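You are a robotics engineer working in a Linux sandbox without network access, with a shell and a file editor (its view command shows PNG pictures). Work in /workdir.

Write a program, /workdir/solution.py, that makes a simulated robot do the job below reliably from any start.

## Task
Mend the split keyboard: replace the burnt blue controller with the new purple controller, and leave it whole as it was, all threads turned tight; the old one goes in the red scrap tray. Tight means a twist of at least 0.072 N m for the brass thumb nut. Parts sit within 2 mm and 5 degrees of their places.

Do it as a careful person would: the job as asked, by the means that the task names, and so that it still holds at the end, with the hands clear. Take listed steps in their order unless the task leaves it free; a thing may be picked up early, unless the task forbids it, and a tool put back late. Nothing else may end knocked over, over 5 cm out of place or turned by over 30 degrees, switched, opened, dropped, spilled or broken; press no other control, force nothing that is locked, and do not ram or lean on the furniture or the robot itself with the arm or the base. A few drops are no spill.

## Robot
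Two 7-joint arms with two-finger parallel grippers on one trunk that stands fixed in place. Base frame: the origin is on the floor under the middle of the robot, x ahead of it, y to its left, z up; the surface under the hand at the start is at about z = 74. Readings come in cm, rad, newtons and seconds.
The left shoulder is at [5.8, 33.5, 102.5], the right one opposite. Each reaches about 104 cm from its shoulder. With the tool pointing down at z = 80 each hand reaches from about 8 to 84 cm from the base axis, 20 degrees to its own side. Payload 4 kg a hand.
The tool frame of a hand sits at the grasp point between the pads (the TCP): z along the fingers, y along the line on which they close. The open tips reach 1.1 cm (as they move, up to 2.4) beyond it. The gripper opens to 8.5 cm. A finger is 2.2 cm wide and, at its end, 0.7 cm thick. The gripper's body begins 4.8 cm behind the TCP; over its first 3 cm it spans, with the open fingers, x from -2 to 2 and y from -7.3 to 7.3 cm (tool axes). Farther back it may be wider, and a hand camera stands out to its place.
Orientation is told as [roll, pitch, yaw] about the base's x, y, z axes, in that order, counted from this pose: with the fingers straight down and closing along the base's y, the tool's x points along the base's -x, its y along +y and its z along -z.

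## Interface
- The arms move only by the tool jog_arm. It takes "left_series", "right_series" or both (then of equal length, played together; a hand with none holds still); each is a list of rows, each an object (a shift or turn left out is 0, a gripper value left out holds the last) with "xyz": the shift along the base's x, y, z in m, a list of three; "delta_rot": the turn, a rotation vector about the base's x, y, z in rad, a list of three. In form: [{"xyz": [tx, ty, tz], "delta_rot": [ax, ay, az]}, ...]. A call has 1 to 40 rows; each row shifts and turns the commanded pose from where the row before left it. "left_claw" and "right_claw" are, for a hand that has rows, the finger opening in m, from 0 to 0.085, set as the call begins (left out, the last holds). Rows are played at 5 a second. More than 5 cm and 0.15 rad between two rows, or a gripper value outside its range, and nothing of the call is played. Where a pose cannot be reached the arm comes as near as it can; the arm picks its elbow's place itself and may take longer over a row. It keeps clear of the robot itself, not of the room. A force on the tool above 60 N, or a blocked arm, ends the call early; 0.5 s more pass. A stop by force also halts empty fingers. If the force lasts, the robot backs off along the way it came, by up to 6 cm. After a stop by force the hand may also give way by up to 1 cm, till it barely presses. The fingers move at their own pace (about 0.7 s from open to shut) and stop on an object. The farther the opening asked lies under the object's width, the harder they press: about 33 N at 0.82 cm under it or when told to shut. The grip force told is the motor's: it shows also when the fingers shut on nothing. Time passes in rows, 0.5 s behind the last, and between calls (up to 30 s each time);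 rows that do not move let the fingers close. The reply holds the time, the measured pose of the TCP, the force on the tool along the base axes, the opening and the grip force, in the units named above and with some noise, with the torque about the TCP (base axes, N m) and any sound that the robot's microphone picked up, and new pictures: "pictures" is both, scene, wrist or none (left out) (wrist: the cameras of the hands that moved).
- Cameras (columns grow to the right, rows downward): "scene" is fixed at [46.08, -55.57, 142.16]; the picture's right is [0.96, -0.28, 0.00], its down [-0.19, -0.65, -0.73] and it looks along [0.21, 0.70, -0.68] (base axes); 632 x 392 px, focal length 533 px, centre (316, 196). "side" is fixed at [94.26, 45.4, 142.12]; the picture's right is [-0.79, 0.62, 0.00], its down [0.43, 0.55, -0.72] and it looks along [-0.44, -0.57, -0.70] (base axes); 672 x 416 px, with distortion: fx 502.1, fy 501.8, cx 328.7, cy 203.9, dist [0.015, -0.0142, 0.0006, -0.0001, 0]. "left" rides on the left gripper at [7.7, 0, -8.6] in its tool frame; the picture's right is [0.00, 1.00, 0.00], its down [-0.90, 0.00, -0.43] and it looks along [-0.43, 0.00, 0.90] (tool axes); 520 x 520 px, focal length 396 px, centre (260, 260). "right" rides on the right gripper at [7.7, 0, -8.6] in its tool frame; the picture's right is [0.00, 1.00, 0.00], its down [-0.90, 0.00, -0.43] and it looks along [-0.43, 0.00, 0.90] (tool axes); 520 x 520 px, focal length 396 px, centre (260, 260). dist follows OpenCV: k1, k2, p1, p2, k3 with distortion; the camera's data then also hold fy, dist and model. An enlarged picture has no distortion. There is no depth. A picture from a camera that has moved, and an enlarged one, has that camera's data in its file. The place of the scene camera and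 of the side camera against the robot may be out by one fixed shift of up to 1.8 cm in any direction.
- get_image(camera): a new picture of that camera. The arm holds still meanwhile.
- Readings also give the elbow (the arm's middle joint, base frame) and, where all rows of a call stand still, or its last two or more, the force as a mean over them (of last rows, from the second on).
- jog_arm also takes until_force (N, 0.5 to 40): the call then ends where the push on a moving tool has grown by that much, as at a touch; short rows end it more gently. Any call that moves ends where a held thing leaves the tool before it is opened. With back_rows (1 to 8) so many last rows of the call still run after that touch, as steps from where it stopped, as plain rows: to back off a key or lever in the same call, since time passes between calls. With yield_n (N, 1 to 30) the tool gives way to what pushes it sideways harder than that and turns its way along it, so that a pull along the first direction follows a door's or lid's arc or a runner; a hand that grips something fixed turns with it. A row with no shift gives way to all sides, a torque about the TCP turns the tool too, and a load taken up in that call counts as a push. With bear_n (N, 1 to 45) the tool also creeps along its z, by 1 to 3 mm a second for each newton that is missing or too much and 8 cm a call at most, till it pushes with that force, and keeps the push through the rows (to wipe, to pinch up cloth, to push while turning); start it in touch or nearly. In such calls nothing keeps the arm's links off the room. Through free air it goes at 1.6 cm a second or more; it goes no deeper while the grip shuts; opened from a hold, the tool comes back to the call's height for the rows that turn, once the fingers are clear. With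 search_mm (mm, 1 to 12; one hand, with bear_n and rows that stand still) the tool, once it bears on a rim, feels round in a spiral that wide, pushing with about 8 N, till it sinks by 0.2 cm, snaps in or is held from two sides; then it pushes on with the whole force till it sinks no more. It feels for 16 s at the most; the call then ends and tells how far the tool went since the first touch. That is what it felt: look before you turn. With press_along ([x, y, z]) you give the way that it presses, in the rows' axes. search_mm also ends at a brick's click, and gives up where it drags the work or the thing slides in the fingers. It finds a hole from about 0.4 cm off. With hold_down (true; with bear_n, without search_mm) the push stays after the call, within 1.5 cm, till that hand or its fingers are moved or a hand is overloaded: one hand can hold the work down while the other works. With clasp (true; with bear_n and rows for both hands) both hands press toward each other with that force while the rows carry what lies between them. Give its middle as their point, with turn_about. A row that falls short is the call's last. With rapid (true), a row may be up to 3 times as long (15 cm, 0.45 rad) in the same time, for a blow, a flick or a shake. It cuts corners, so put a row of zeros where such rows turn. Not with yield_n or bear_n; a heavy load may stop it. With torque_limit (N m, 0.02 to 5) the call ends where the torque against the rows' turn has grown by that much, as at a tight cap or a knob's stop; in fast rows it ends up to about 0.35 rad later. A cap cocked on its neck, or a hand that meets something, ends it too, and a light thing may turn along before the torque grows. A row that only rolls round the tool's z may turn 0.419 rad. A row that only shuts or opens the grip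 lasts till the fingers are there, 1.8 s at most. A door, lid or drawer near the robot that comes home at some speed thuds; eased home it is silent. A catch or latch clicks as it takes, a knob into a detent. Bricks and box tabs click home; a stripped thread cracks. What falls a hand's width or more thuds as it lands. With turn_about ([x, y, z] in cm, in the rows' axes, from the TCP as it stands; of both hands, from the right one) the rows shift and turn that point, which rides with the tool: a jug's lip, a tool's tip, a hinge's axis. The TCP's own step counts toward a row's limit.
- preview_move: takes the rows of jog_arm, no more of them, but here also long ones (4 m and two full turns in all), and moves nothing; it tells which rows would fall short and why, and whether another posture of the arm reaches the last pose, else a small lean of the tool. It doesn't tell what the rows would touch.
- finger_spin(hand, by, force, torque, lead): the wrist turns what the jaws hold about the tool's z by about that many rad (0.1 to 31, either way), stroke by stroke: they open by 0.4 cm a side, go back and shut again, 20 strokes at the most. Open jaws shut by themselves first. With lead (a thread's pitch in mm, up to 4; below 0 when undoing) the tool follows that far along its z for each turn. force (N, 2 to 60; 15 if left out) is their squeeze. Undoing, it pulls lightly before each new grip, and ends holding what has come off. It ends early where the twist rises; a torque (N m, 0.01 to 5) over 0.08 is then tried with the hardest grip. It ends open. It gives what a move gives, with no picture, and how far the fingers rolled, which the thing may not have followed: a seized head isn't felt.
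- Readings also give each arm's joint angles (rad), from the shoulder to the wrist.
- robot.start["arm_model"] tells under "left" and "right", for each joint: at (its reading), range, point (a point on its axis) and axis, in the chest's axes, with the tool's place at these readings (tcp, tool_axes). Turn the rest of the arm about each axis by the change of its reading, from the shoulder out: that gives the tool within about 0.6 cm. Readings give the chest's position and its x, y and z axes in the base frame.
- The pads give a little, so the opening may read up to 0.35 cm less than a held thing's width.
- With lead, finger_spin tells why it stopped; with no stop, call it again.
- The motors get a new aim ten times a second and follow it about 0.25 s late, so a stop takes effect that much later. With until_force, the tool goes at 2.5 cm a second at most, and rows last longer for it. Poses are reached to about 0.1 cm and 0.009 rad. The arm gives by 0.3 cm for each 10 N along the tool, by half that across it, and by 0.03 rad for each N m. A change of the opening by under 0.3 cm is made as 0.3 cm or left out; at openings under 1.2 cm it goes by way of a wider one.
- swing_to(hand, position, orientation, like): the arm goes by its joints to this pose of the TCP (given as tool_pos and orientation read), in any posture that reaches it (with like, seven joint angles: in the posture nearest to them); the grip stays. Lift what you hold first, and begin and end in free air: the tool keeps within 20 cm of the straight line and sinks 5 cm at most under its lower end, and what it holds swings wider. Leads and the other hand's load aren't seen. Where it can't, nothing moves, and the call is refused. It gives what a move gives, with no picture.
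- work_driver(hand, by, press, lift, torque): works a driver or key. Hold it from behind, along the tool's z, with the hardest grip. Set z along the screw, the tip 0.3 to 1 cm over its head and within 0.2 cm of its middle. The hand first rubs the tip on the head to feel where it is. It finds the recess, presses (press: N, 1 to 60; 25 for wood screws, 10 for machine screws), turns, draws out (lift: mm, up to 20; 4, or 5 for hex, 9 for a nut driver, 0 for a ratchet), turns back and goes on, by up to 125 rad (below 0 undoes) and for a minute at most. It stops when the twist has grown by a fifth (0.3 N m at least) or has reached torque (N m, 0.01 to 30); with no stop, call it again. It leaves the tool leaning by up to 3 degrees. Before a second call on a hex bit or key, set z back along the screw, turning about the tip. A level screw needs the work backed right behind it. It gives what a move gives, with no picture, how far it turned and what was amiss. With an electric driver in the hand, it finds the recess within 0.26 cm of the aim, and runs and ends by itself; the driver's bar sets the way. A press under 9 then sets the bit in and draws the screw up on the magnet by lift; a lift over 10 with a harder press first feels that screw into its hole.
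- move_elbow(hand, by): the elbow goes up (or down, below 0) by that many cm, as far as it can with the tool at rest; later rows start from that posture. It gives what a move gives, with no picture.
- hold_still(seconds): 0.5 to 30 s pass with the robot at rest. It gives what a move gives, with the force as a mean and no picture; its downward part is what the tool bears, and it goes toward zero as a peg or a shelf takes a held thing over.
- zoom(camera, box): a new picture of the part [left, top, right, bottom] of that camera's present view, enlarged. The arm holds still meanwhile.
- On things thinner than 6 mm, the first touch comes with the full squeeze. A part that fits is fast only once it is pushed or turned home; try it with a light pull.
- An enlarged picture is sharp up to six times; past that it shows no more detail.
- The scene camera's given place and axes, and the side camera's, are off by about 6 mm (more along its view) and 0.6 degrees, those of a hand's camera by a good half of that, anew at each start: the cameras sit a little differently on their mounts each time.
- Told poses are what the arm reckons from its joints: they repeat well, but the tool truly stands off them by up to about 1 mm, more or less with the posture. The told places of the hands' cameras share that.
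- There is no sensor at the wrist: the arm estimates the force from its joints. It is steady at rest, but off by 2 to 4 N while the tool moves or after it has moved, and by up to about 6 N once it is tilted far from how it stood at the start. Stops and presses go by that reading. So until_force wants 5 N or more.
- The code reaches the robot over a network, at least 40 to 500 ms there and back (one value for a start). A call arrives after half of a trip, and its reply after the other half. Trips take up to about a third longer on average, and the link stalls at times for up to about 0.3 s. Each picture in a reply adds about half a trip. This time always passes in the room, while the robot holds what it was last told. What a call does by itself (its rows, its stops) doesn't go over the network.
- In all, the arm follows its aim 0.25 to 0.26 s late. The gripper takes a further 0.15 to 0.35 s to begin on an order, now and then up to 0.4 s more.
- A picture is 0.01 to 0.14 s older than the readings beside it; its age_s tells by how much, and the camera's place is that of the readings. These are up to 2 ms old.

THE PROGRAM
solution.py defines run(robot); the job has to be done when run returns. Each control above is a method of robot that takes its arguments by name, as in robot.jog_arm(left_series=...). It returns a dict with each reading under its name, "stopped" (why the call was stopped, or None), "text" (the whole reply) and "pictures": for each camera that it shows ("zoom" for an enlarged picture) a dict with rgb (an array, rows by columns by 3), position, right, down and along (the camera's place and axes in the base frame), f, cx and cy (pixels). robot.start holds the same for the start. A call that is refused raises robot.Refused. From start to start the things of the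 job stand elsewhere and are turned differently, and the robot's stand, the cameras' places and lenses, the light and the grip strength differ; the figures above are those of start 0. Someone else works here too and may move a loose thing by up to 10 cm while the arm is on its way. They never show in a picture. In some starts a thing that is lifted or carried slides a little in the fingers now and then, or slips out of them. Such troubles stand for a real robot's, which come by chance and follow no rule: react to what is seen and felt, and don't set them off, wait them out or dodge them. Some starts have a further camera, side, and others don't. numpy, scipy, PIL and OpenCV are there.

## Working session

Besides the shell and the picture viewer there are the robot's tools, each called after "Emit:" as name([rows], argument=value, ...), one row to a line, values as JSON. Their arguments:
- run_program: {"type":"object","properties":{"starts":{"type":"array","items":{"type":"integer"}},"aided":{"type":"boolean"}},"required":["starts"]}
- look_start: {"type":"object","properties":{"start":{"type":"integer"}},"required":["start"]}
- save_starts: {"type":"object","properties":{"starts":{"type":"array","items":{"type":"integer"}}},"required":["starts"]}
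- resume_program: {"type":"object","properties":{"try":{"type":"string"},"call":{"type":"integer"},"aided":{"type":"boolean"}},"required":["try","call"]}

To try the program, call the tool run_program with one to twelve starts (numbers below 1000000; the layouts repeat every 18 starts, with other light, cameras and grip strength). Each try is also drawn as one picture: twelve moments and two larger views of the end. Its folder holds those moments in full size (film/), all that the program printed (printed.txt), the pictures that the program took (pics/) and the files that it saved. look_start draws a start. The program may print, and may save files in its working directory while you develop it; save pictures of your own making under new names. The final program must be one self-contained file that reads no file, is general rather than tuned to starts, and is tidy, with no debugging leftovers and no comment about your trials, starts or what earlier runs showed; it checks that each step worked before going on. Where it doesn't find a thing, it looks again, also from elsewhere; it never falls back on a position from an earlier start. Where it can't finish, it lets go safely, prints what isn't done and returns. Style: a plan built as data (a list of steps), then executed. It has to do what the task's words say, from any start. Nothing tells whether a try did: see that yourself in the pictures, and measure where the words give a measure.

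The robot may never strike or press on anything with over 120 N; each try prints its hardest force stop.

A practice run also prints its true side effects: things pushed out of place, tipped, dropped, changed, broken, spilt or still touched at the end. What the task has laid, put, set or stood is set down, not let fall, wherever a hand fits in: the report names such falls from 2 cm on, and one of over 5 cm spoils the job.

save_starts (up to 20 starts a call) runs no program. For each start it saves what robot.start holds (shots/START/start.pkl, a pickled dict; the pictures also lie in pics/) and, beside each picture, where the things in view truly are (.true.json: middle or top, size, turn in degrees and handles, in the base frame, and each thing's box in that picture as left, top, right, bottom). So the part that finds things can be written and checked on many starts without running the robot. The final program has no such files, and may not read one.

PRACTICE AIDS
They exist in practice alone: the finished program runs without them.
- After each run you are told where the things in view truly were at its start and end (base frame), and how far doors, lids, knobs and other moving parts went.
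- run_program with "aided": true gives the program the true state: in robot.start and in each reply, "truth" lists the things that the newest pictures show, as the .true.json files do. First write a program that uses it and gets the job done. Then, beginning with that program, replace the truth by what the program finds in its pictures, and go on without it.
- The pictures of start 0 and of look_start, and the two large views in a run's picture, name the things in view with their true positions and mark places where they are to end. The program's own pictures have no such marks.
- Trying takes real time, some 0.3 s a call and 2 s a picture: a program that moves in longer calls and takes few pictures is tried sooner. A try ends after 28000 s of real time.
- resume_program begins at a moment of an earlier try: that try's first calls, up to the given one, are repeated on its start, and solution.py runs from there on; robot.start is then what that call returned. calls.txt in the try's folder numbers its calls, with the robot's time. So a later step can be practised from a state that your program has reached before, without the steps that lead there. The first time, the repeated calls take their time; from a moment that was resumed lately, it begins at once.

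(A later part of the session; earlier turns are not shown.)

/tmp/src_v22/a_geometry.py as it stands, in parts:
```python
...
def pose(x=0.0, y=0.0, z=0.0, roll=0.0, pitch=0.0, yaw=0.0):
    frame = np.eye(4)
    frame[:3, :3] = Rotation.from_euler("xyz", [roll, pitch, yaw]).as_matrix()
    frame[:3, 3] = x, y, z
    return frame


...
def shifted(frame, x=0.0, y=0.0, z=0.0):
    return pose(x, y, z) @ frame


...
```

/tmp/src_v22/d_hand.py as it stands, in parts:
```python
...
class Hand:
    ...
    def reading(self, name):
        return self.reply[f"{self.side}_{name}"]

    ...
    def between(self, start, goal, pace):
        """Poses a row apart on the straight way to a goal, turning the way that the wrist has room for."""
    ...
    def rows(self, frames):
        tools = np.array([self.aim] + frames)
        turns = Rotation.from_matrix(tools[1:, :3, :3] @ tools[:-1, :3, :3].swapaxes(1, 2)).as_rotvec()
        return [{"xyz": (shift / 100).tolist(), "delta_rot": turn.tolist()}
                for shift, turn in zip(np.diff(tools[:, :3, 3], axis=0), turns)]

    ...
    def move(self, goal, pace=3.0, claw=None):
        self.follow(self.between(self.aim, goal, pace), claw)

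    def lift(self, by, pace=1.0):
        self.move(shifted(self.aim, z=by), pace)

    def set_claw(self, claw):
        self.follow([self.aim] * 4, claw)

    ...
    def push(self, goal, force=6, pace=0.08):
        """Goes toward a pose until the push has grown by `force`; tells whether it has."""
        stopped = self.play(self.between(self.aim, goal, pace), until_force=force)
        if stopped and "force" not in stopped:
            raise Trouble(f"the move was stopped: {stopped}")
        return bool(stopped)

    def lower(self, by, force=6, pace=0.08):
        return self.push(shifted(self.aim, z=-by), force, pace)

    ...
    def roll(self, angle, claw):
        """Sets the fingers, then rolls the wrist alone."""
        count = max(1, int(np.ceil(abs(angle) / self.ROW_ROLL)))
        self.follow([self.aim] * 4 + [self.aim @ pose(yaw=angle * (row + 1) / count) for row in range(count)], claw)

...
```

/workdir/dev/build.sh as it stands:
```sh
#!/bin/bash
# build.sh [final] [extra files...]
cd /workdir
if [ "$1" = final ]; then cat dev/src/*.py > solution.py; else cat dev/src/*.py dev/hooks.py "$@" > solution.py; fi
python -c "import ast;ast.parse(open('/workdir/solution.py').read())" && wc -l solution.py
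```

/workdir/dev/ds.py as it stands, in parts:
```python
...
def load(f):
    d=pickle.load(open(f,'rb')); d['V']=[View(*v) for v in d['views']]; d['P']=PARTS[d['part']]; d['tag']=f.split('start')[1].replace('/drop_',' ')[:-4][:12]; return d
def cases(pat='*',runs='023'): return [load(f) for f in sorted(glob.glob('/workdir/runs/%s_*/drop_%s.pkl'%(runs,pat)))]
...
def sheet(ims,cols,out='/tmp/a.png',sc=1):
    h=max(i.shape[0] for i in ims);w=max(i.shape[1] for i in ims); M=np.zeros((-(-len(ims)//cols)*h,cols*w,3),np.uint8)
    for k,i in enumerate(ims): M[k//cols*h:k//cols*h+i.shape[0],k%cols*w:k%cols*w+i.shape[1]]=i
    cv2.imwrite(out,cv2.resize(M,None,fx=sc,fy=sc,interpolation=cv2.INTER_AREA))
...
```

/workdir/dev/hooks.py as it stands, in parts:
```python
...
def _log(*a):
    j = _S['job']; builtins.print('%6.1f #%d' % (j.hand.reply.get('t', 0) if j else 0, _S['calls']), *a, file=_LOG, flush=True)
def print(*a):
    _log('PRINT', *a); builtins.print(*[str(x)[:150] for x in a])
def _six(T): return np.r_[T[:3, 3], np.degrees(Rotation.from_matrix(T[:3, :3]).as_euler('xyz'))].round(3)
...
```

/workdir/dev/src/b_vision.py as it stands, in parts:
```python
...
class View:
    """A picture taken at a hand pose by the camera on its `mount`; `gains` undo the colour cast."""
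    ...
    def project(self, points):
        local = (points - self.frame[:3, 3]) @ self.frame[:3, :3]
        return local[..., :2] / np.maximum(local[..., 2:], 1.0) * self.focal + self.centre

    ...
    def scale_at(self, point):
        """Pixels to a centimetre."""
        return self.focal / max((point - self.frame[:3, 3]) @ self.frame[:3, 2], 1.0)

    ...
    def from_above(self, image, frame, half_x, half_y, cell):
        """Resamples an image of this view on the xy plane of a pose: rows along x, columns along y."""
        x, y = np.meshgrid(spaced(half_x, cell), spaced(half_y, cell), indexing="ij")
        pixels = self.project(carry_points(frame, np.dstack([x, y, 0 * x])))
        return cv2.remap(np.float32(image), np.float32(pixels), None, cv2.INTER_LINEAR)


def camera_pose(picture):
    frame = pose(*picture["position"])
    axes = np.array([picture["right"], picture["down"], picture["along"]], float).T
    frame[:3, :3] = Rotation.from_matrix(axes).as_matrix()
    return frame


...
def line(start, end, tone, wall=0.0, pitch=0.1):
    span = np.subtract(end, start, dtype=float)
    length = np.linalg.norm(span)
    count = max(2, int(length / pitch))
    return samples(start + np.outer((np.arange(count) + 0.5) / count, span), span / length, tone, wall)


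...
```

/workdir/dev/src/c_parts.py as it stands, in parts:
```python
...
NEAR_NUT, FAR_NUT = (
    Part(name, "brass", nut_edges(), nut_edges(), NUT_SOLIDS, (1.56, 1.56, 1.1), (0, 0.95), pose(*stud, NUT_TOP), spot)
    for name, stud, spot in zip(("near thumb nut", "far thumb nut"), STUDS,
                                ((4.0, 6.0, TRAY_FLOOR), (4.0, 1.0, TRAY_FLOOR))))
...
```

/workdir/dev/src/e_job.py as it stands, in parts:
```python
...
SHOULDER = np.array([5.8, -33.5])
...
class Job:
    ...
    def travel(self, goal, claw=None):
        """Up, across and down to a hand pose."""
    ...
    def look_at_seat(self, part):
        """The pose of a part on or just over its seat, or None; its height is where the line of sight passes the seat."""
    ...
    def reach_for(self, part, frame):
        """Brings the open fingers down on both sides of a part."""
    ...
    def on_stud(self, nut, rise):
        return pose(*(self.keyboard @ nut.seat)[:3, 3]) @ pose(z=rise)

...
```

View /tmp/b.png

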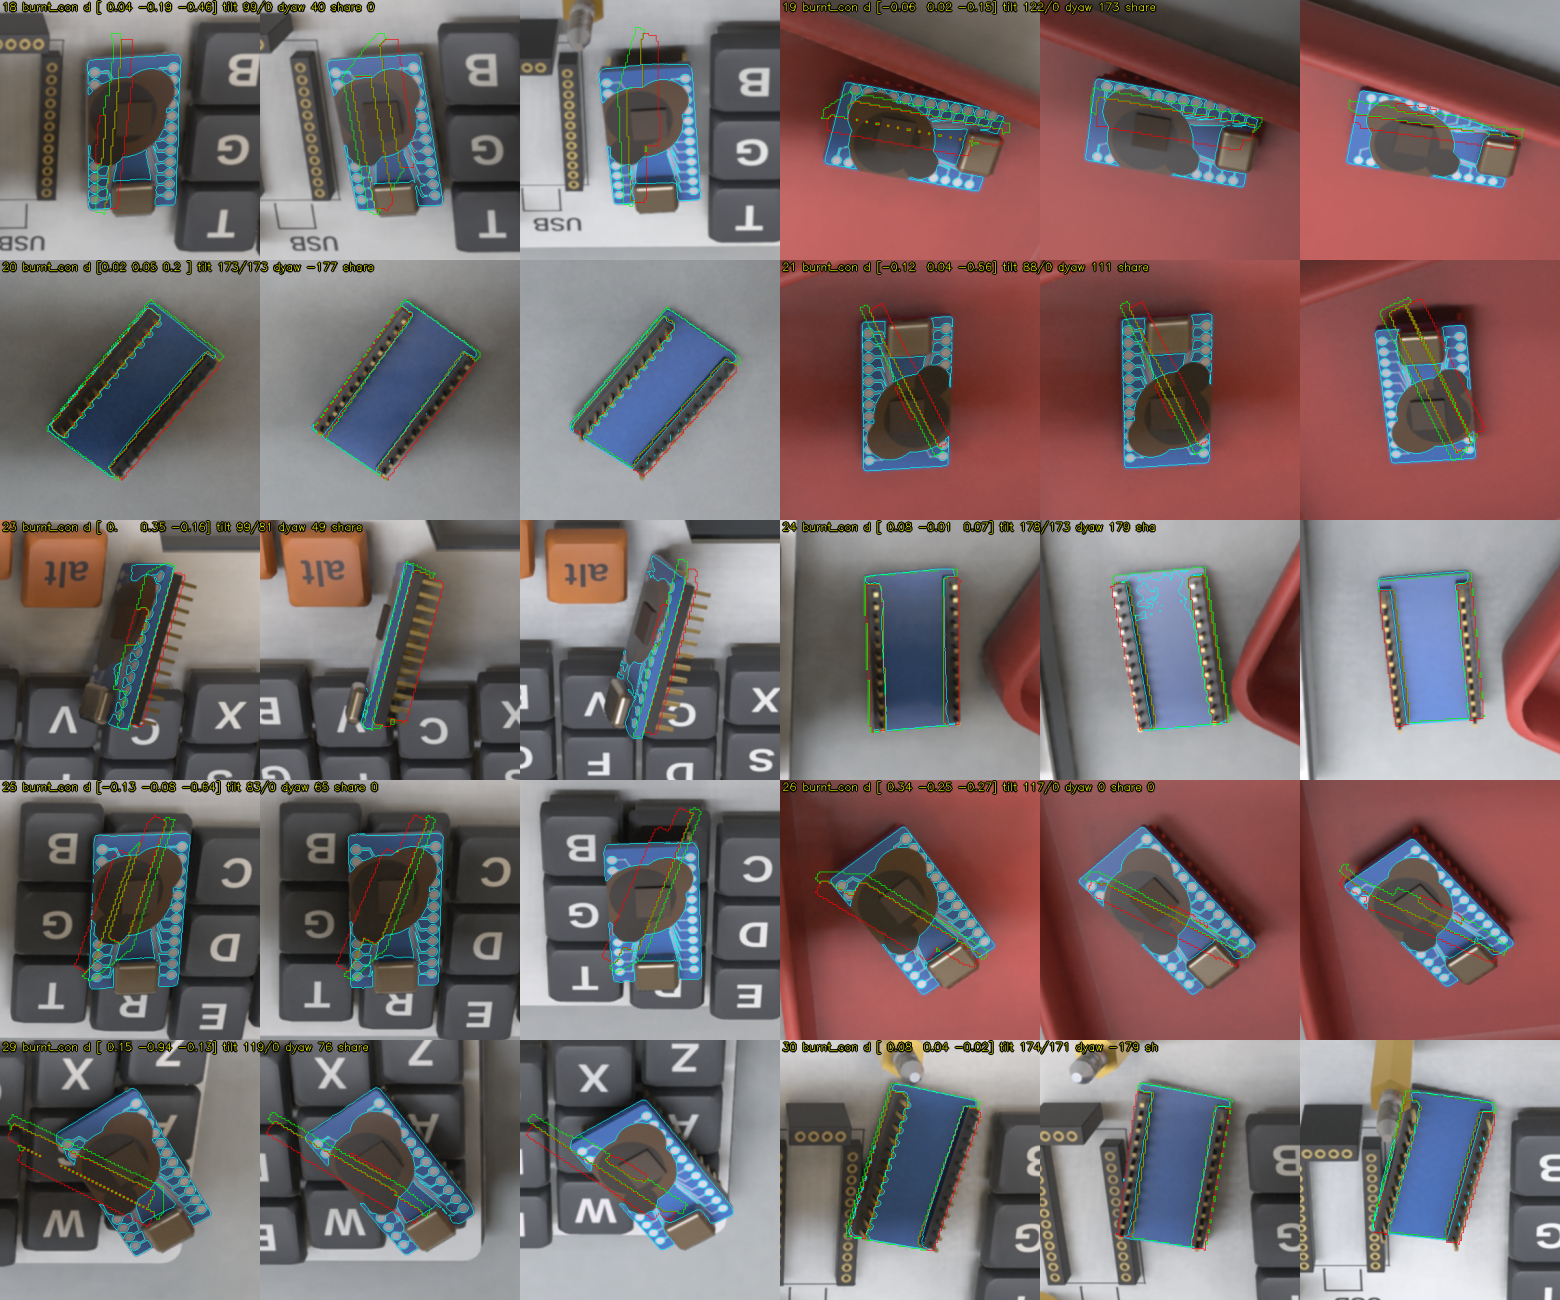

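View /tmp/a.png

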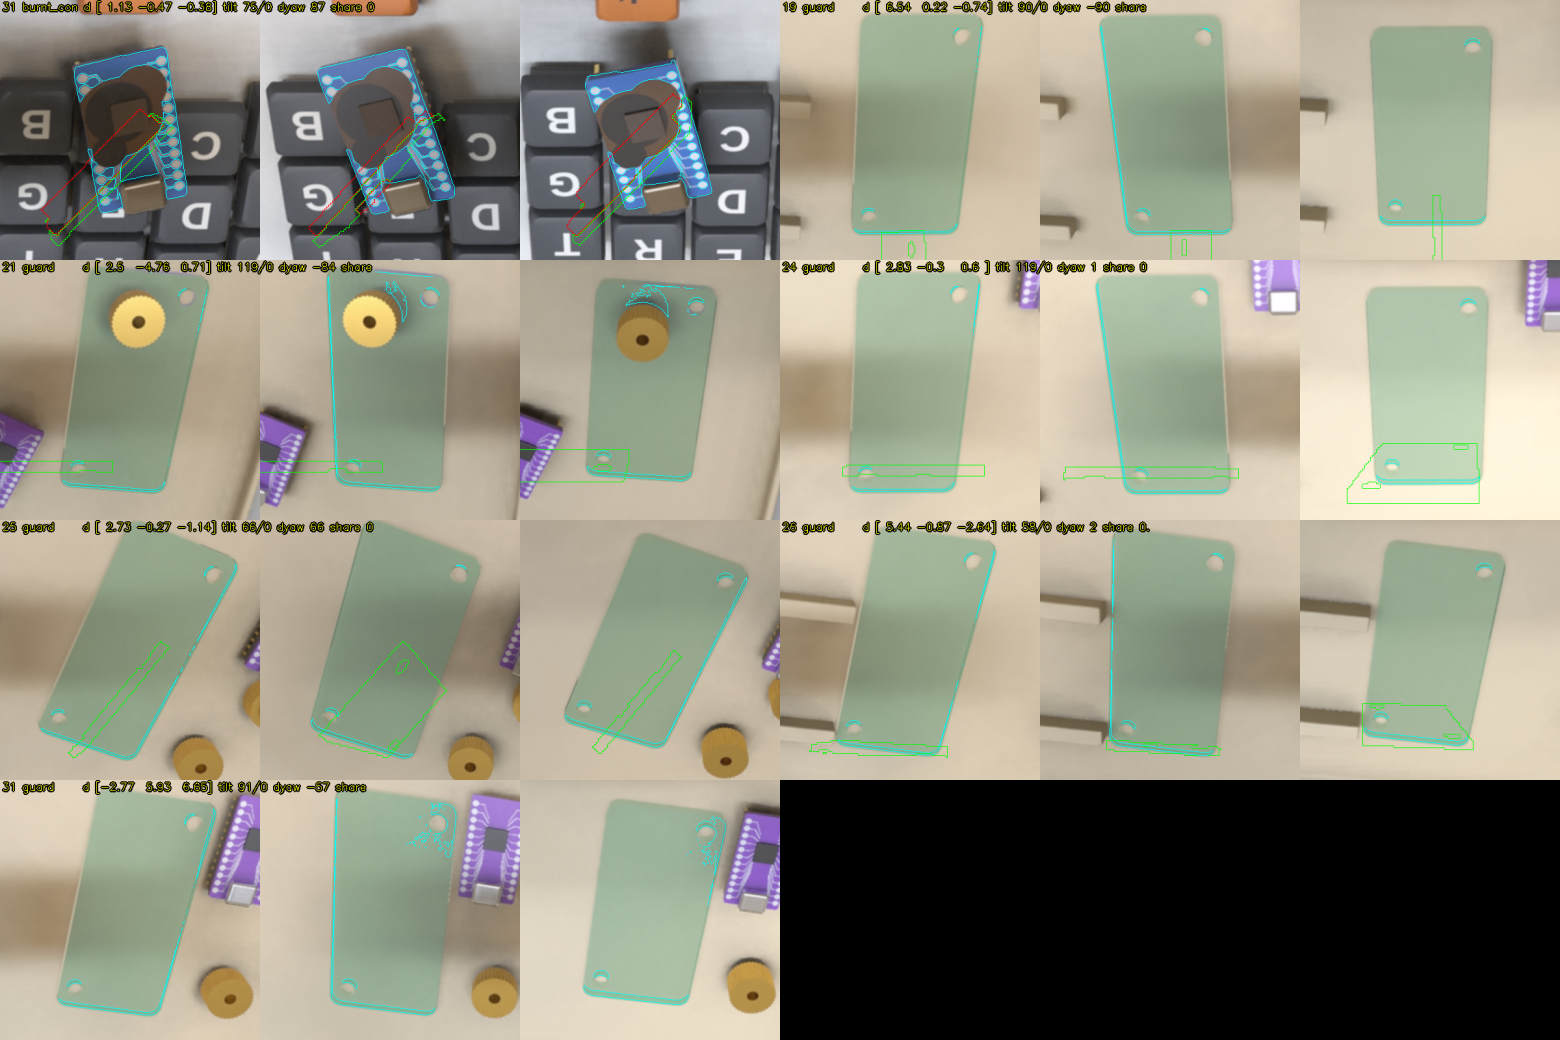

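```bash
cd /workdir && cat > /tmp/t2.py <<'E'
exec(open('/workdir/dev/ds.py').read())
def hs(px):
    l=np.log(px); r,b=l[...,0]-l[...,1],l[...,2]-l[...,1]; return r,b
for d in cases('guard'):
    out=[]
    for v in d['V']:
        c=v.project(np.array(d['truth']['centre'])).astype(int); s=int(v.scale_at(np.array(d['truth']['centre'])))
        r,b=hs(v.rgb[c[1]-s:c[1]+s,c[0]-s:c[0]+s].reshape(-1,3)); out.append('(%.2f %.2f | %d %.2f)'%(np.median(r),np.median(b),np.degrees(np.arctan2(np.median(b),np.median(r)))%360,np.hypot(np.median(r),np.median(b))))
    v=d['V'][0]; r,b=hs(v.rgb[:330].reshape(-1,3)); 
    print(d['tag'],d['truth']['tilt'],*out[:3],'r pct',np.percentile(r,[3,10,50,90]))
E
python /tmp/t2.py; python dev/t1.py '[dfn][iae][sra]*' > /dev/null
```

```text
18 guard 18 (-0.35 -0.24 | 214 0.43) (-0.30 -0.24 | 218 0.38) (-0.32 -0.22 | 214 0.39) r pct [-0.03 -0.01  0.01  0.1 ]
19 guard 0 (-0.15 -0.21 | 234 0.26) (-0.12 -0.26 | 245 0.28) (-0.15 -0.22 | 234 0.27) r pct [-0.03 -0.02  0.    0.1 ]
20 guard 14 (-0.39 -0.24 | 212 0.46) (-0.34 -0.23 | 213 0.41) (-0.36 -0.21 | 210 0.41) r pct [-0.03 -0.02  0.    0.09]
21 guard 0 (-0.16 -0.21 | 233 0.27) (-0.11 -0.25 | 246 0.27) (-0.15 -0.20 | 234 0.25) r pct [-0.03 -0.01  0.01  0.1 ]
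23 guard 161 (-0.42 -0.14 | 198 0.44) (-0.34 -0.18 | 206 0.39) (-0.36 -0.15 | 202 0.39) r pct [-0.03 -0.02  0.01  0.08]
24 guard 0 (-0.14 -0.19 | 233 0.24) (-0.12 -0.24 | 242 0.27) (-0.15 -0.21 | 233 0.26) r pct [-0.02 -0.01  0.    0.09]
25 guard 0 (-0.15 -0.22 | 235 0.27) (-0.12 -0.25 | 244 0.28) (-0.15 -0.21 | 234 0.26) r pct [-0.02 -0.02  0.    0.1 ]
26 guard 0 (-0.16 -0.21 | 233 0.26) (-0.13 -0.25 | 243 0.28) (-0.16 -0.21 | 232 0.26) r pct [-0.03 -0.02 -0.    0.09]
28 guard 19 (-0.43 -0.16 | 199 0.46) (-0.37 -0.17 | 204 0.41) (-0.38 -0.16 | 202 0.41) r pct [-0.02 -0.01  0.01  0.1 ]
29 guard 16 (-0.37 -0.24 | 213 0.44) (-0.32 -0.25 | 217 0.41) (-0.34 -0.22 | 212 0.40) r pct [-0.04 -0.03  0.    0.1 ]
30 guard 30 (-0.42 -0.13 | 197 0.43) (-0.34 -0.14 | 202 0.37) (-0.37 -0.14 | 199 0.40) r pct [-0.04 -0.02 -0.    0.08]
31 guard 0 (-0.16 -0.20 | 231 0.26) (-0.12 -0.25 | 244 0.28) (-0.16 -0.20 | 231 0.26) r pct [-0.04 -0.03 -0.    0.09]
```

View /tmp/a.png

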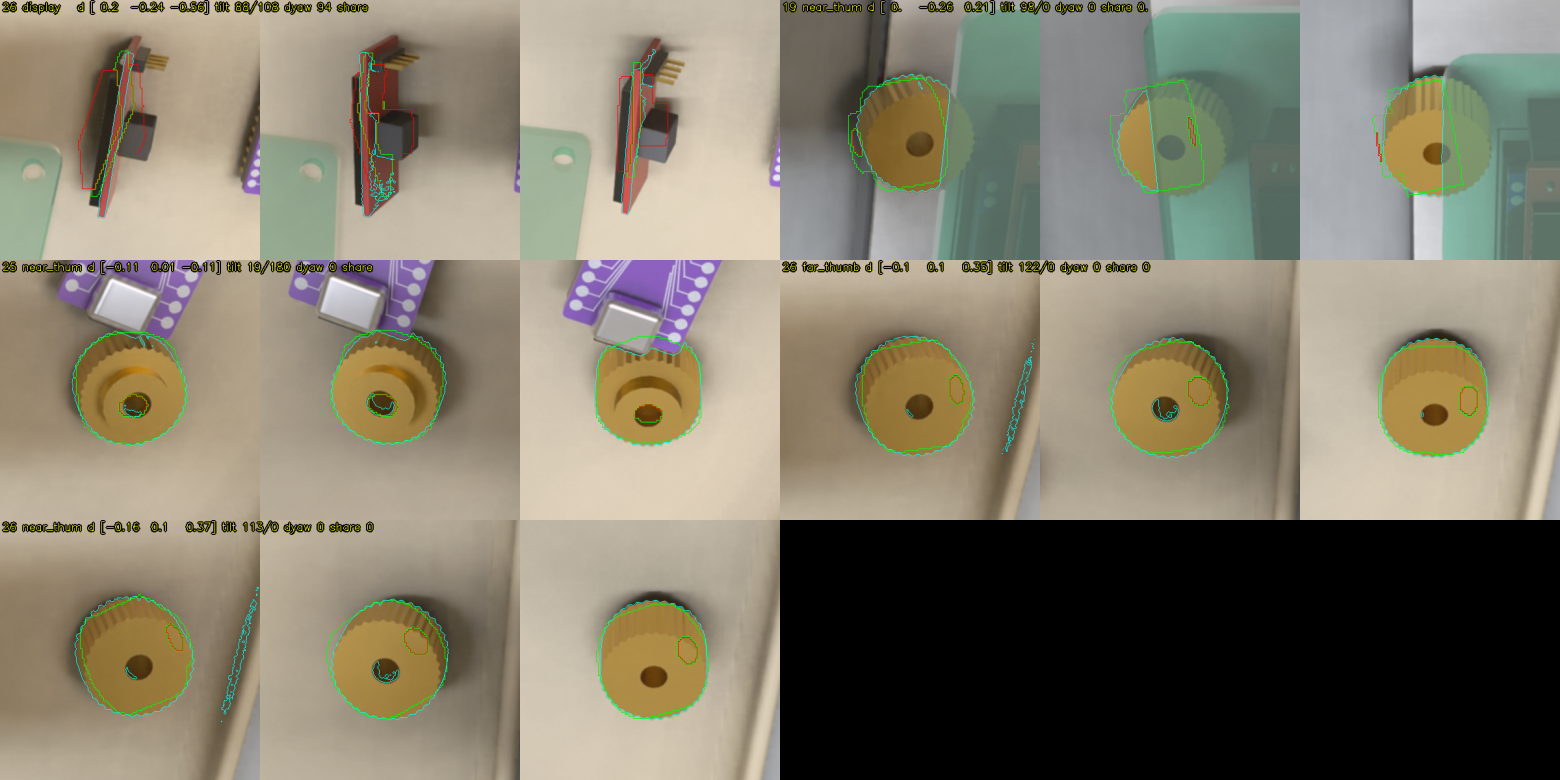

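```bash
cd /workdir && cat dev/mkresume.py && sed -n 88,112p runs/024_start35/calls.txt | cut -c1-200; ls runs/024_start35/state*
```

```text
import sys,base64,pickle
# mkresume.py runfolder call [body.py] -> /tmp/r.py : restores the job state; body defines go(job) or PLAN is run from label
run,call=sys.argv[1],int(sys.argv[2])
b=base64.b64encode(open(f'/workdir/runs/{run}/state{call:04d}.pkl','rb').read()).decode()
label=[l.split('== ')[1].strip() for l in open(f'/workdir/runs/{run}/log.txt') if f' #{call} == ' in l][-1]
open('/tmp/r.py','w').write(f'''
import base64
_ST=pickle.loads(base64.b64decode("{b}")); _LABEL={label!r}
def _restore(robot):
    st=_ST; P={{p.name:p for p in (NEAR_NUT,FAR_NUT,GUARD,DISPLAY,OLD_CONTROLLER,NEW_CONTROLLER)}}; F={{f.name:f for f in (KEYBOARD,SPARES,SCRAP)}}
    r=robot.r.hold_still(seconds=0.5); r=dict(r); r['pictures']={{'right':robot.r.get_image(camera='right')['pictures']['right']}}; robot.start=r
    j=Job(robot); j.table=st['table']; j.fixtures={{F[k]:v for k,v in st['fixtures'].items()}}
    if st['letters']: j.keys=KeyTracker.__new__(KeyTracker); j.keys.letters=st['letters']
    j.mounted={{P[n] for n in st['mounted']}}; j.last_seen={{P[k]:v for k,v in st['last'].items()}}; j.first_rise={{P[k]:v for k,v in st.get('first',{{}}).items()}}; j.held=st['held'] and P[st['held']]; j.grip=st['grip']
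    j.hand.wrist_zero=st['zero']; j.hand.anchor(); j.camera.told_mount=st['on_tool']; j.camera.offset=st['offset']; j.camera.mount=st['mount']; j.camera.gains=st['gains']
    _S['calls']={call}+2
    return j
def run(robot):
    global Job,PLAN
    robot=_Robot(robot)
    try:
        j=_restore(robot)
        if 'go' in globals(): return go(j)
        PLAN[:]=PLAN[[s[0] for s in PLAN].index(_LABEL):]
        Job=lambda robot:j
        _run(robot)
    except Exception: _log(traceback.format_exc()); builtins.print(traceback.format_exc()[-700:])
''')
print(label)
88 323.5 s jog_arm
89 324.8 s jog_arm
90 344.3 s finger_spin
91 346.2 s jog_arm
92 348.1 s jog_arm
93 349.6 s hold_still
94 351.7 s jog_arm
95 353.5 s jog_arm
96 356.8 s jog_arm
97 357.3 s get_image
98 358.0 s zoom
99 360.8 s jog_arm
100 362.2 s jog_arm
101 363.5 s jog_arm
102 364.9 s jog_arm
103 366.2 s jog_arm
104 368.2 s jog_arm
105 370.3 s jog_arm
106 371.6 s jog_arm
107 435.3 s finger_spin
108 512.6 s finger_spin
109 589.9 s finger_spin
110 667.1 s finger_spin
111 668.5 s hold_still
112 670.8 s jog_arm
runs/024_start35/state0000.pkl
runs/024_start35/state0001.pkl
runs/024_start35/state0007.pkl
runs/024_start35/state0026.pkl
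runs/024_start35/state0064.pkl
runs/024_start35/state0092.pkl
runs/024_start35/state0095.pkl
runs/024_start35/state0110.pkl
runs/024_start35/state0113.pkl
runs/024_start35/state0137.pkl
runs/024_start35/state0158.pkl
runs/024_start35/state0179.pkl
runs/024_start35/state0200.pkl
runs/024_start35/state0208.pkl
runs/024_start35/state0211.pkl
runs/024_start35/state0241.pkl
runs/024_start35/state0271.pkl
runs/024_start35/state0300.pkl
runs/024_start35/state0353.pkl
runs/024_start35/state0408.pkl
```

```bash
cd /workdir && cat > /tmp/go.py <<'E'
def go(j):
    nut=FAR_NUT; h=j.hand
    def tr(tag):
        r=j.robot.get_image(camera='right'); t=[t for t in r['truth'] if 'brass' in t['name'] and t['centre'][2]>77]
        _log(tag,[(x['centre'],x.get('yaw'),x.get('tilt')) for x in t],_six(h.pose),h.reading('contact_force'),h.reading('ft_torque'),h.reading('finger_gap'),h.reading('grip_force'))
    j.look_at_seat(nut); tr('start')
    j.reach_for(nut,j.on_stud(nut,0.21)); h.lift(0.21); tr('around')
    h.roll(-2.0,claw=2.4); h.set_claw(1.0); tr('closed')
    for k in range(4):
        h.roll(0.5,claw=1.0); tr('rolled')
    for k in range(5):
        s=h.push(shifted(h.aim,z=0.12),force=8,pace=0.04); tr('up %s'%s)
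E
python dev/mkresume.py 024_start35 95 && dev/build.sh /tmp/r.py /tmp/go.py
```

```text
take off the far thumb nut
1332 solution.py
```

Emit:
resume_program(try="024_start35", call=95, aided=true)

```text
start 35: the program ran to its end; ended at 403 s after 35 calls; force stops 0; side effects: sk nut is still touched; picture: runs/025_start35/film.png
truly, at the start (base frame, cm): green acrylic guard middle [55.2, -0.2, 77.6], turned -90.0 degrees; new purple controller middle [55.8, -12.8, 75.0], turned -103.0 degrees; red display module middle [55.4, -0.2, 76.8], turned -90.0 degrees; brass thumb nut middle [58.4, -1.5, 78.3], turned -90.0 degrees; brass thumb nut middle [52.0, 1.1, 78.3], turned -90.0 degrees; burnt blue controller middle [56.0, -0.2, 75.9], turned -90.0 degrees; scrap top [56.9, 26.1, 74.4], turned -113.0 degrees; beige spares tray middle [57.8, -19.5, 74.6], turned -103.0 degrees; split keyboard half middle [54.0, 5.0, 76.3], turned -90.0 degrees; red scrap tray middle [56.9, 26.1, 75.1], turned -113.0 degrees; split keyboard leaflet middle [85.1, 5.8, 87.3], turned -95.0 degrees; yellow duster middle [54.3, 55.7, 76.7], its own corners [[56.0, 51.5, 74.5], [65.8, 55.3, 74.5], [58.3, 49.2, 74.5], [43.0, 56.3, 74.1]], 25% lying open
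truly, at the end (base frame, cm): green acrylic guard middle [55.3, -0.2, 77.6], turned -90.0 degrees; new purple controller middle [55.8, -12.8, 75.0], turned -103.0 degrees; red display module middle [55.5, -0.2, 76.8], turned -90.0 degrees; brass thumb nut middle [58.4, -1.4, 79.3], turned -30.0 degrees; brass thumb nut middle [63.0, -14.6, 74.9], turned -88.0 degrees; burnt blue controller middle [56.1, -0.2, 75.9], turned -90.0 degrees; scrap top [56.9, 26.1, 74.4], turned -113.0 degrees; split keyboard half middle [54.0, 5.0, 76.3], turned -90.0 degrees; beige spares tray middle [57.8, -19.5, 74.6], turned -103.0 degrees; split keyboard leaflet middle [85.1, 5.8, 87.3], turned -95.0 degrees; red scrap tray middle [56.9, 26.1, 75.1], turned -113.0 degrees; yellow duster middle [54.3, 55.7, 76.7], its own corners [[56.0, 51.5, 74.5], [65.8, 55.3, 74.5], [58.3, 49.2, 74.5], [43.0, 56.3, 74.1]], 25% lying open
```

```bash
cd /workdir && grep -E "start|around|closed|rolled|up " runs/025_start35/log.txt | cut -c1-230; grep -h "spin ->" runs/02[124]_*/log.txt | grep -v "torque asked" | sed 's/.*spin -> //; s/pos.*gap/gap/' | sed -E 's/gap [0-9.\/]+//' | sort | uniq -c | sort -rn | head -20
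```

```text
 358.9 #101 start [([58.5, -1.5, 78.8], -32.0, 0)] [58.57  -1.42  84.65   0.115  0.     0.516] [0.7, 2.3, -1.2] [-0.09, -0.09, -0.12] 4.0 0.2
 372.3 #109 around [([58.5, -1.5, 78.8], -32.0, 0)] [58.67  -1.35  80.88   0.115 -0.115  0.   ] [1.0, 1.2, 0.2] [-0.01, 0.12, -0.07] 2.72 0.0
 378.6 #112 closed [([58.5, -1.5, 78.8], -32.0, 0)] [  58.61    -1.36    80.92    -0.401    0.    -114.706] [1.0, 0.9, -1.3] [-0.01, 0.23, 0.18] 1.6 20.9
 381.6 #114 rolled [([58.5, -1.5, 78.8], -30.0, 0)] [ 58.56   -1.34   80.88   -0.286   0.    -85.886] [-1.8, 3.2, 0.8] [-0.34, 0.04, 0.09] 1.6 21.6
 384.5 #116 rolled [([58.5, -1.5, 78.8], -30.0, 0)] [ 58.57   -1.4    80.91   -0.286   0.172 -57.353] [-1.9, 1.4, 1.6] [-0.26, 0.17, -0.03] 1.6 21.0
 387.6 #118 rolled [([58.5, -1.5, 78.8], -30.0, 0)] [ 58.61   -1.42   80.94   -0.401  -0.286 -28.533] [-1.8, 0.1, -1.5] [-0.18, 0.27, -0.05] 1.6 20.9
 390.5 #120 rolled [([58.5, -1.5, 78.8], -30.0, 0)] [58.69  -1.42  80.97  -0.286 -0.286 -0.115] [0.0, -0.5, 1.3] [-0.01, 0.02, 0.13] 1.6 21.4
 392.9 #122 up False [([58.5, -1.5, 78.8], -30.0, 0)] [58.69  -1.42  80.97  -0.286 -0.286 -0.115] [1.7, -1.1, 0.2] [-0.01, 0.0, 0.15] 1.6 21.0
 395.3 #124 up False [([58.5, -1.5, 78.8], -30.0, 0)] [58.69  -1.42  80.97  -0.286 -0.286 -0.115] [2.4, -0.4, -2.7] [0.03, -0.06, 0.15] 1.6 21.3
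 397.7 #126 up False [([58.4, -1.4, 79.1], -30.0, 0)] [58.59  -1.35  81.23  -0.286 -0.229 -0.115] [0.4, 0.2, -2.1] [-0.05, -0.04, 0.18] 1.6 21.8
 400.1 #128 up False [([58.4, -1.4, 79.2], -30.0, 0)] [58.6   -1.34  81.35  -0.286 -0.229 -0.115] [-1.2, 0.8, -2.0] [-0.02, -0.16, 0.15] 1.6 21.1
 402.4 #130 up False [([58.4, -1.4, 79.3], -30.0, 0)] [58.61  -1.34  81.44  -0.286 -0.229 -0.115] [-0.8, 1.3, -2.1] [-0.08, -0.07, 0.14] 1.6 21.2
     20 it has come off its thread and is still held  ['fingers rolled: -3.665']
     14 it has come off its thread and is still held  ['fingers rolled: -3.84']
     10 it has come off its thread and is still held  ['fingers rolled: -3.491']
      6 it has come off its thread and is still held  ['fingers rolled: -4.014']
      2 it turns too hard, or the strokes slip, at about 0.29 N m  ['fingers rolled: -5.655']
      2 it has come off its thread and is still held  ['fingers rolled: -3.316']
      2 it has come off its thread and is still held  ['fingers rolled: -3.142']
      1 it turns too hard, or the strokes slip, at about 0.30 N m  ['fingers rolled: -5.655']
      1 it turns too hard, or the strokes slip, at about 0.30 N m  ['fingers rolled: -4.067']
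      1 it has come off its thread and is still held  ['fingers rolled: -9.774']
      1 it has come off its thread and is still held  ['fingers rolled: -3.857']
      1 it has come off its thread and is still held  ['fingers rolled: -10.123']
      1   ['fingers rolled: 14.591']
```

```bash
cd /workdir && cat > /tmp/t3.py <<'E'
exec(open('/workdir/dev/ds.py').read())
def grid(v,F,hx,hy,cell,cx=0,cy=0):
    im=v.from_above(v.rgb,F@pose(cx,cy),hx,hy,cell); im=np.ascontiguousarray(np.clip((im/255)**.75*255,0,255).astype(np.uint8)[:,:,::-1])
    for x in range(int(cx-hx),int(cx+hx)+1):
        r=int((x-cx)/cell+len(im)//2); cv2.line(im,(0,r),(10,r),(0,0,255),1); cv2.putText(im,str(x),(12,r+4),0,.35,(0,0,255),1)
        for y in range(int(cy-hy),int(cy+hy)+1):
            c=int((y-cy)/cell+im.shape[1]//2); cv2.circle(im,(c,r),1,(255,0,255),-1)
    for y in range(int(cy-hy),int(cy+hy)+1):
        c=int((y-cy)/cell+im.shape[1]//2); cv2.putText(im,str(y),(c-5,12),0,.35,(0,0,255),1)
    return im
d=load('/workdir/runs/023_start24/drop_burnt_controller.pkl'); K=d['fix']['keyboard']
a=grid(d['V'][0],K@pose(z=1.2),8,9.5,0.025,-1,5)
d=load('/workdir/runs/023_start26/drop_guard.pkl'); S=d['fix']['spares tray']
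b=grid(d['V'][0],S@pose(z=1.15),9.5,11.5,0.03)
sheet([a,b],2)
E
python /tmp/t3.py
```

```text
(no output)
```

View /tmp/a.png

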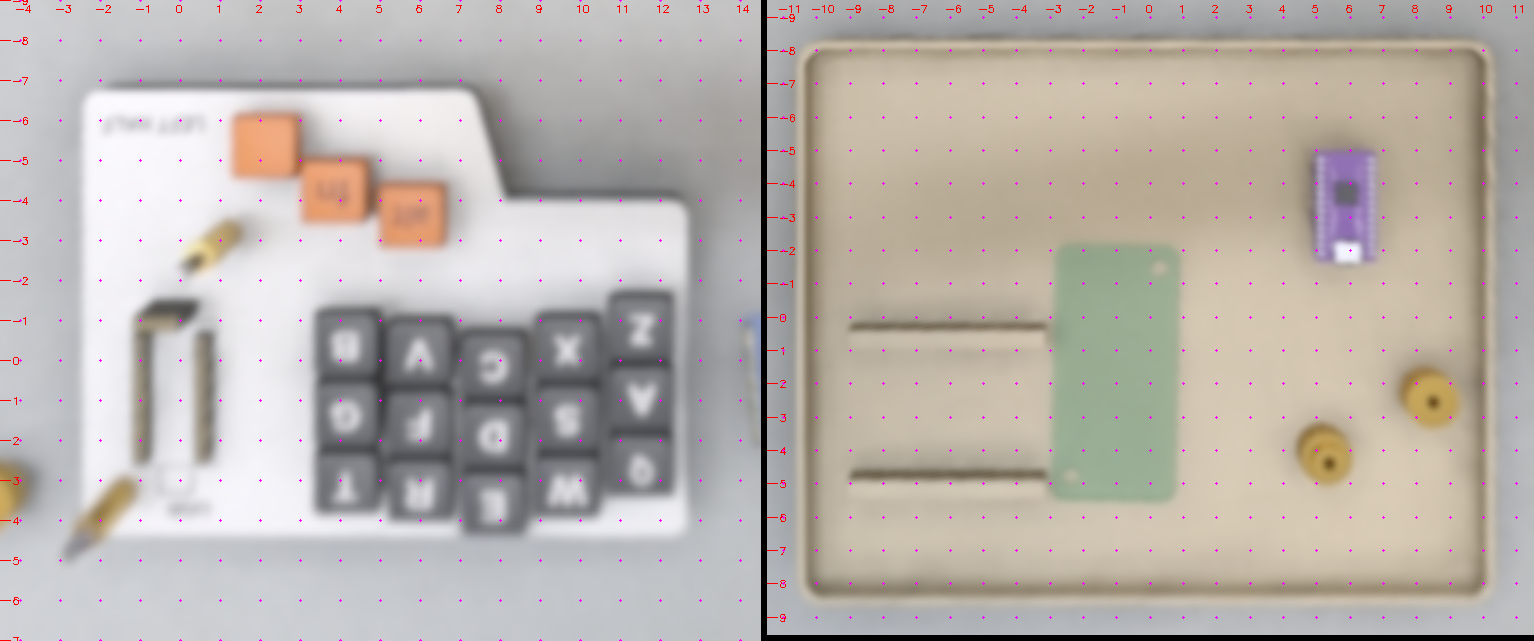

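```bash
cd /workdir && cat >> dev/ds.py <<'E'
from PIL import Image
def runviews(run):
    """Views of a run, by call number (pictures are matched in order)."""
    vs=pickle.load(open('/workdir/runs/%s/views.pkl'%run,'rb')); out={}
    js=[(f,json.load(open(f))) for f in sorted(glob.glob('/workdir/runs/%s/pics/*.json'%run)) if 'true' not in f]
    for v in vs:
        for f,j in js:
            if 'position' in j and np.allclose(j['position'],v['told'][:3,3],atol=0.011) and abs(j['f']-v['f'])<0.5 and abs(j['cx']-v['cx'])<0.5:
                out[v['call']]=lambda f=f,j=j,v=v: View(dict(j,rgb=np.array(Image.open(f[:-5]+'.png').convert('RGB'))),v['hand'],v['mount'],v['gains']); break
    return out
def state(run,call):
    f=[f for f in sorted(glob.glob('/workdir/runs/%s/state*.pkl'%run)) if int(f[-8:-4])>=call][0]; return pickle.load(open(f,'rb'))
def grid(v,F,hx,hy,cell,cx=0,cy=0):
    im=v.from_above(v.rgb,F@pose(cx,cy),hx,hy,cell); im=np.ascontiguousarray(np.clip((im/255)**.75*255,0,255).astype(np.uint8)[:,:,::-1])
    for x in range(int(cx-hx),int(cx+hx)+1):
        r=int((x-cx)/cell+len(im)//2); cv2.putText(im,str(x),(2,r+4),0,.35,(0,0,255),1)
        for y in range(int(cy-hy),int(cy+hy)+1):
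            c=int((y-cy)/cell+im.shape[1]//2); cv2.circle(im,(c,r),1,(255,0,255),-1)
    for y in range(int(cy-hy),int(cy+hy)+1):
        c=int((y-cy)/cell+im.shape[1]//2); cv2.putText(im,str(y),(c-5,12),0,.35,(0,0,255),1)
    return im
E
cat runs/024_start42/pics/300_right.json | head -c 600; grep -n "update spares" runs/024_start42/log.txt runs/024_start33/log.txt | cut -c1-60; cat > /tmp/t3.py <<'E'
exec(open('/workdir/dev/ds.py').read())
ims=[]
for run in ('024_start42','024_start33','024_start38'):
    V=runviews(run); c=[int(l.split('#')[1].split()[0]) for l in open('/workdir/runs/%s/log.txt'%run) if 'update spares' in l][2]
    S=state(run,c)['fixtures']['spares tray']; v=V[c](); ims.append(grid(v,S@pose(z=1.15),6,5,0.02,3.5,-6.5))
sheet(ims,3)
E
python /tmp/t3.py
```

```text
{"position": [57.26, -34.09, 93.61], "right": [-0.005, 1.0, 0.0017], "down": [0.9057, 0.0038, 0.424], "along": [0.424, 0.0037, -0.9057], "f": 396.5, "cx": 260.0, "cy": 260.0, "age_s": 0.02}runs/024_start42/log.txt:32: 182.3 #57    update spares tray
runs/024_start42/log.txt:52: 322.8 #95    update spares tray
runs/024_start42/log.txt:68: 356.4 #116    update spares tra
runs/024_start42/log.txt:85: 390.4 #137    update spares tra
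runs/024_start33/log.txt:28: 183.8 #57    update spares tray
runs/024_start33/log.txt:48: 325.5 #95    update spares tray
runs/024_start33/log.txt:64: 359.4 #116    update spares tra
runs/024_start33/log.txt:81: 394.1 #137    update spares tra
```

View /tmp/a.png

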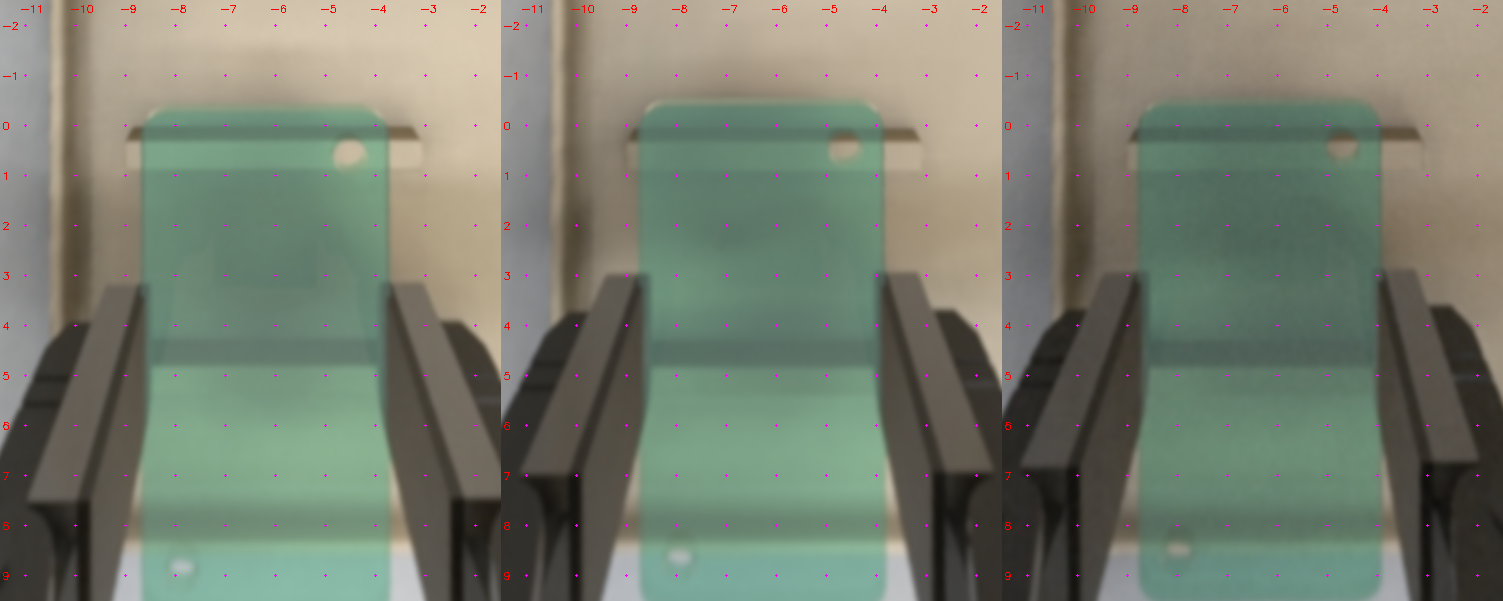

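```bash
cd /workdir && cat > /tmp/go.py <<'E'
def go(j):
    h=j.hand; place=np.array([58,-42.]); away=place-SHOULDER; b=np.arctan2(away[1],away[0])
    def prev(goal):
        fr=h.between(h.aim,goal,4.0); fr=fr[::-1][::3][::-1]
        return j.robot.preview_move(right_series=h.rows(fr))['text']
    j.travel(pose(*place,j.table+16),claw=1.6)
    for deg in (-40,-45,-50,-55,-60,0,55,62,68,73,78):
        p=np.radians(deg); drop=2.4*np.cos(p)+1.1*abs(np.sin(p))
        goal=pose(*place,j.table+drop,yaw=b-np.pi*(deg>0),pitch=p)
        t=prev(shifted(goal,z=0.3)); _log('PREV',deg,t[:200].replace('\n',' | '))
        if 'every row is in reach' not in t: continue
        h.move(shifted(goal,z=10)); h.move(shifted(goal,z=4.5)); s=h.lower(5.2,force=6,pace=0.15)
        _log('TOUCH',deg,s,'over finger level %.2f'%(h.pose[2,3]-goal[2,3]),_six(h.pose),h.reading('ft_torque'),h.reading('joint angles'),h.reading('elbow'))
        h.lift(10,pace=3)
    j.travel(pose(55,-20,j.table+14))
    for x,y in ((50,-15),(62,-30),(73,-20),(74,-34),(62,5)):
        away=np.array([x,y])-SHOULDER; b=np.arctan2(away[1],away[0]); out=[]
        for d in (0,45,90,135,180,-135,-90,-45):
            best=0
            for lean in (20,35,50,65):
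                R=pose(yaw=b+np.radians(d),pitch=-np.radians(lean))@pose(yaw=-np.radians(d)-1.5)
                if 'every row is in reach' in prev(pose(x,y,j.table+3)@R): best=lean
                else: break
            out.append((d,best))
        _log('ENV',x,y,out)
E
python dev/mkresume.py 024_start35 95 && dev/build.sh /tmp/r.py /tmp/go.py
```

```text
take off the far thumb nut
1345 solution.py
```

Emit:
resume_program(try="024_start35", call=95)

```text
start 35: the program ran to its end; ended at 573 s after 187 calls; force stops 0; side effects: none; picture: runs/026_start35/film.png
truly, at the start (base frame, cm): green acrylic guard middle [55.2, -0.2, 77.6], turned -90.0 degrees; new purple controller middle [55.8, -12.8, 75.0], turned -103.0 degrees; red display module middle [55.4, -0.2, 76.8], turned -90.0 degrees; brass thumb nut middle [58.4, -1.5, 78.3], turned -90.0 degrees; brass thumb nut middle [52.0, 1.1, 78.3], turned -90.0 degrees; burnt blue controller middle [56.0, -0.2, 75.9], turned -90.0 degrees; scrap top [56.9, 26.1, 74.4], turned -113.0 degrees; beige spares tray middle [57.8, -19.5, 74.6], turned -103.0 degrees; split keyboard half middle [54.0, 5.0, 76.3], turned -90.0 degrees; red scrap tray middle [56.9, 26.1, 75.1], turned -113.0 degrees; split keyboard leaflet middle [85.1, 5.8, 87.3], turned -95.0 degrees; yellow duster middle [54.3, 55.7, 76.7], its own corners [[56.0, 51.5, 74.5], [65.8, 55.3, 74.5], [58.3, 49.2, 74.5], [43.0, 56.3, 74.1]], 25% lying open
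truly, at the end (base frame, cm): green acrylic guard middle [55.3, -0.2, 77.6], turned -90.0 degrees; new purple controller middle [55.8, -12.8, 75.0], turned -103.0 degrees; red display module middle [55.5, -0.2, 76.8], turned -90.0 degrees; brass thumb nut middle [63.0, -14.6, 74.9], turned -88.0 degrees; burnt blue controller middle [56.1, -0.2, 75.9], turned -90.0 degrees; scrap top [56.9, 26.1, 74.4], turned -113.0 degrees; beige spares tray middle [57.8, -19.5, 74.6], turned -103.0 degrees; split keyboard half middle [54.0, 5.0, 76.3], turned -90.0 degrees; split keyboard leaflet middle [85.1, 5.8, 87.3], turned -95.0 degrees; yellow duster middle [54.3, 55.7, 76.7], its own corners [[56.0, 51.5, 74.5], [65.8, 55.3, 74.5], [58.3, 49.2, 74.5], [43.0, 56.3, 74.1]], 25% lying open
```

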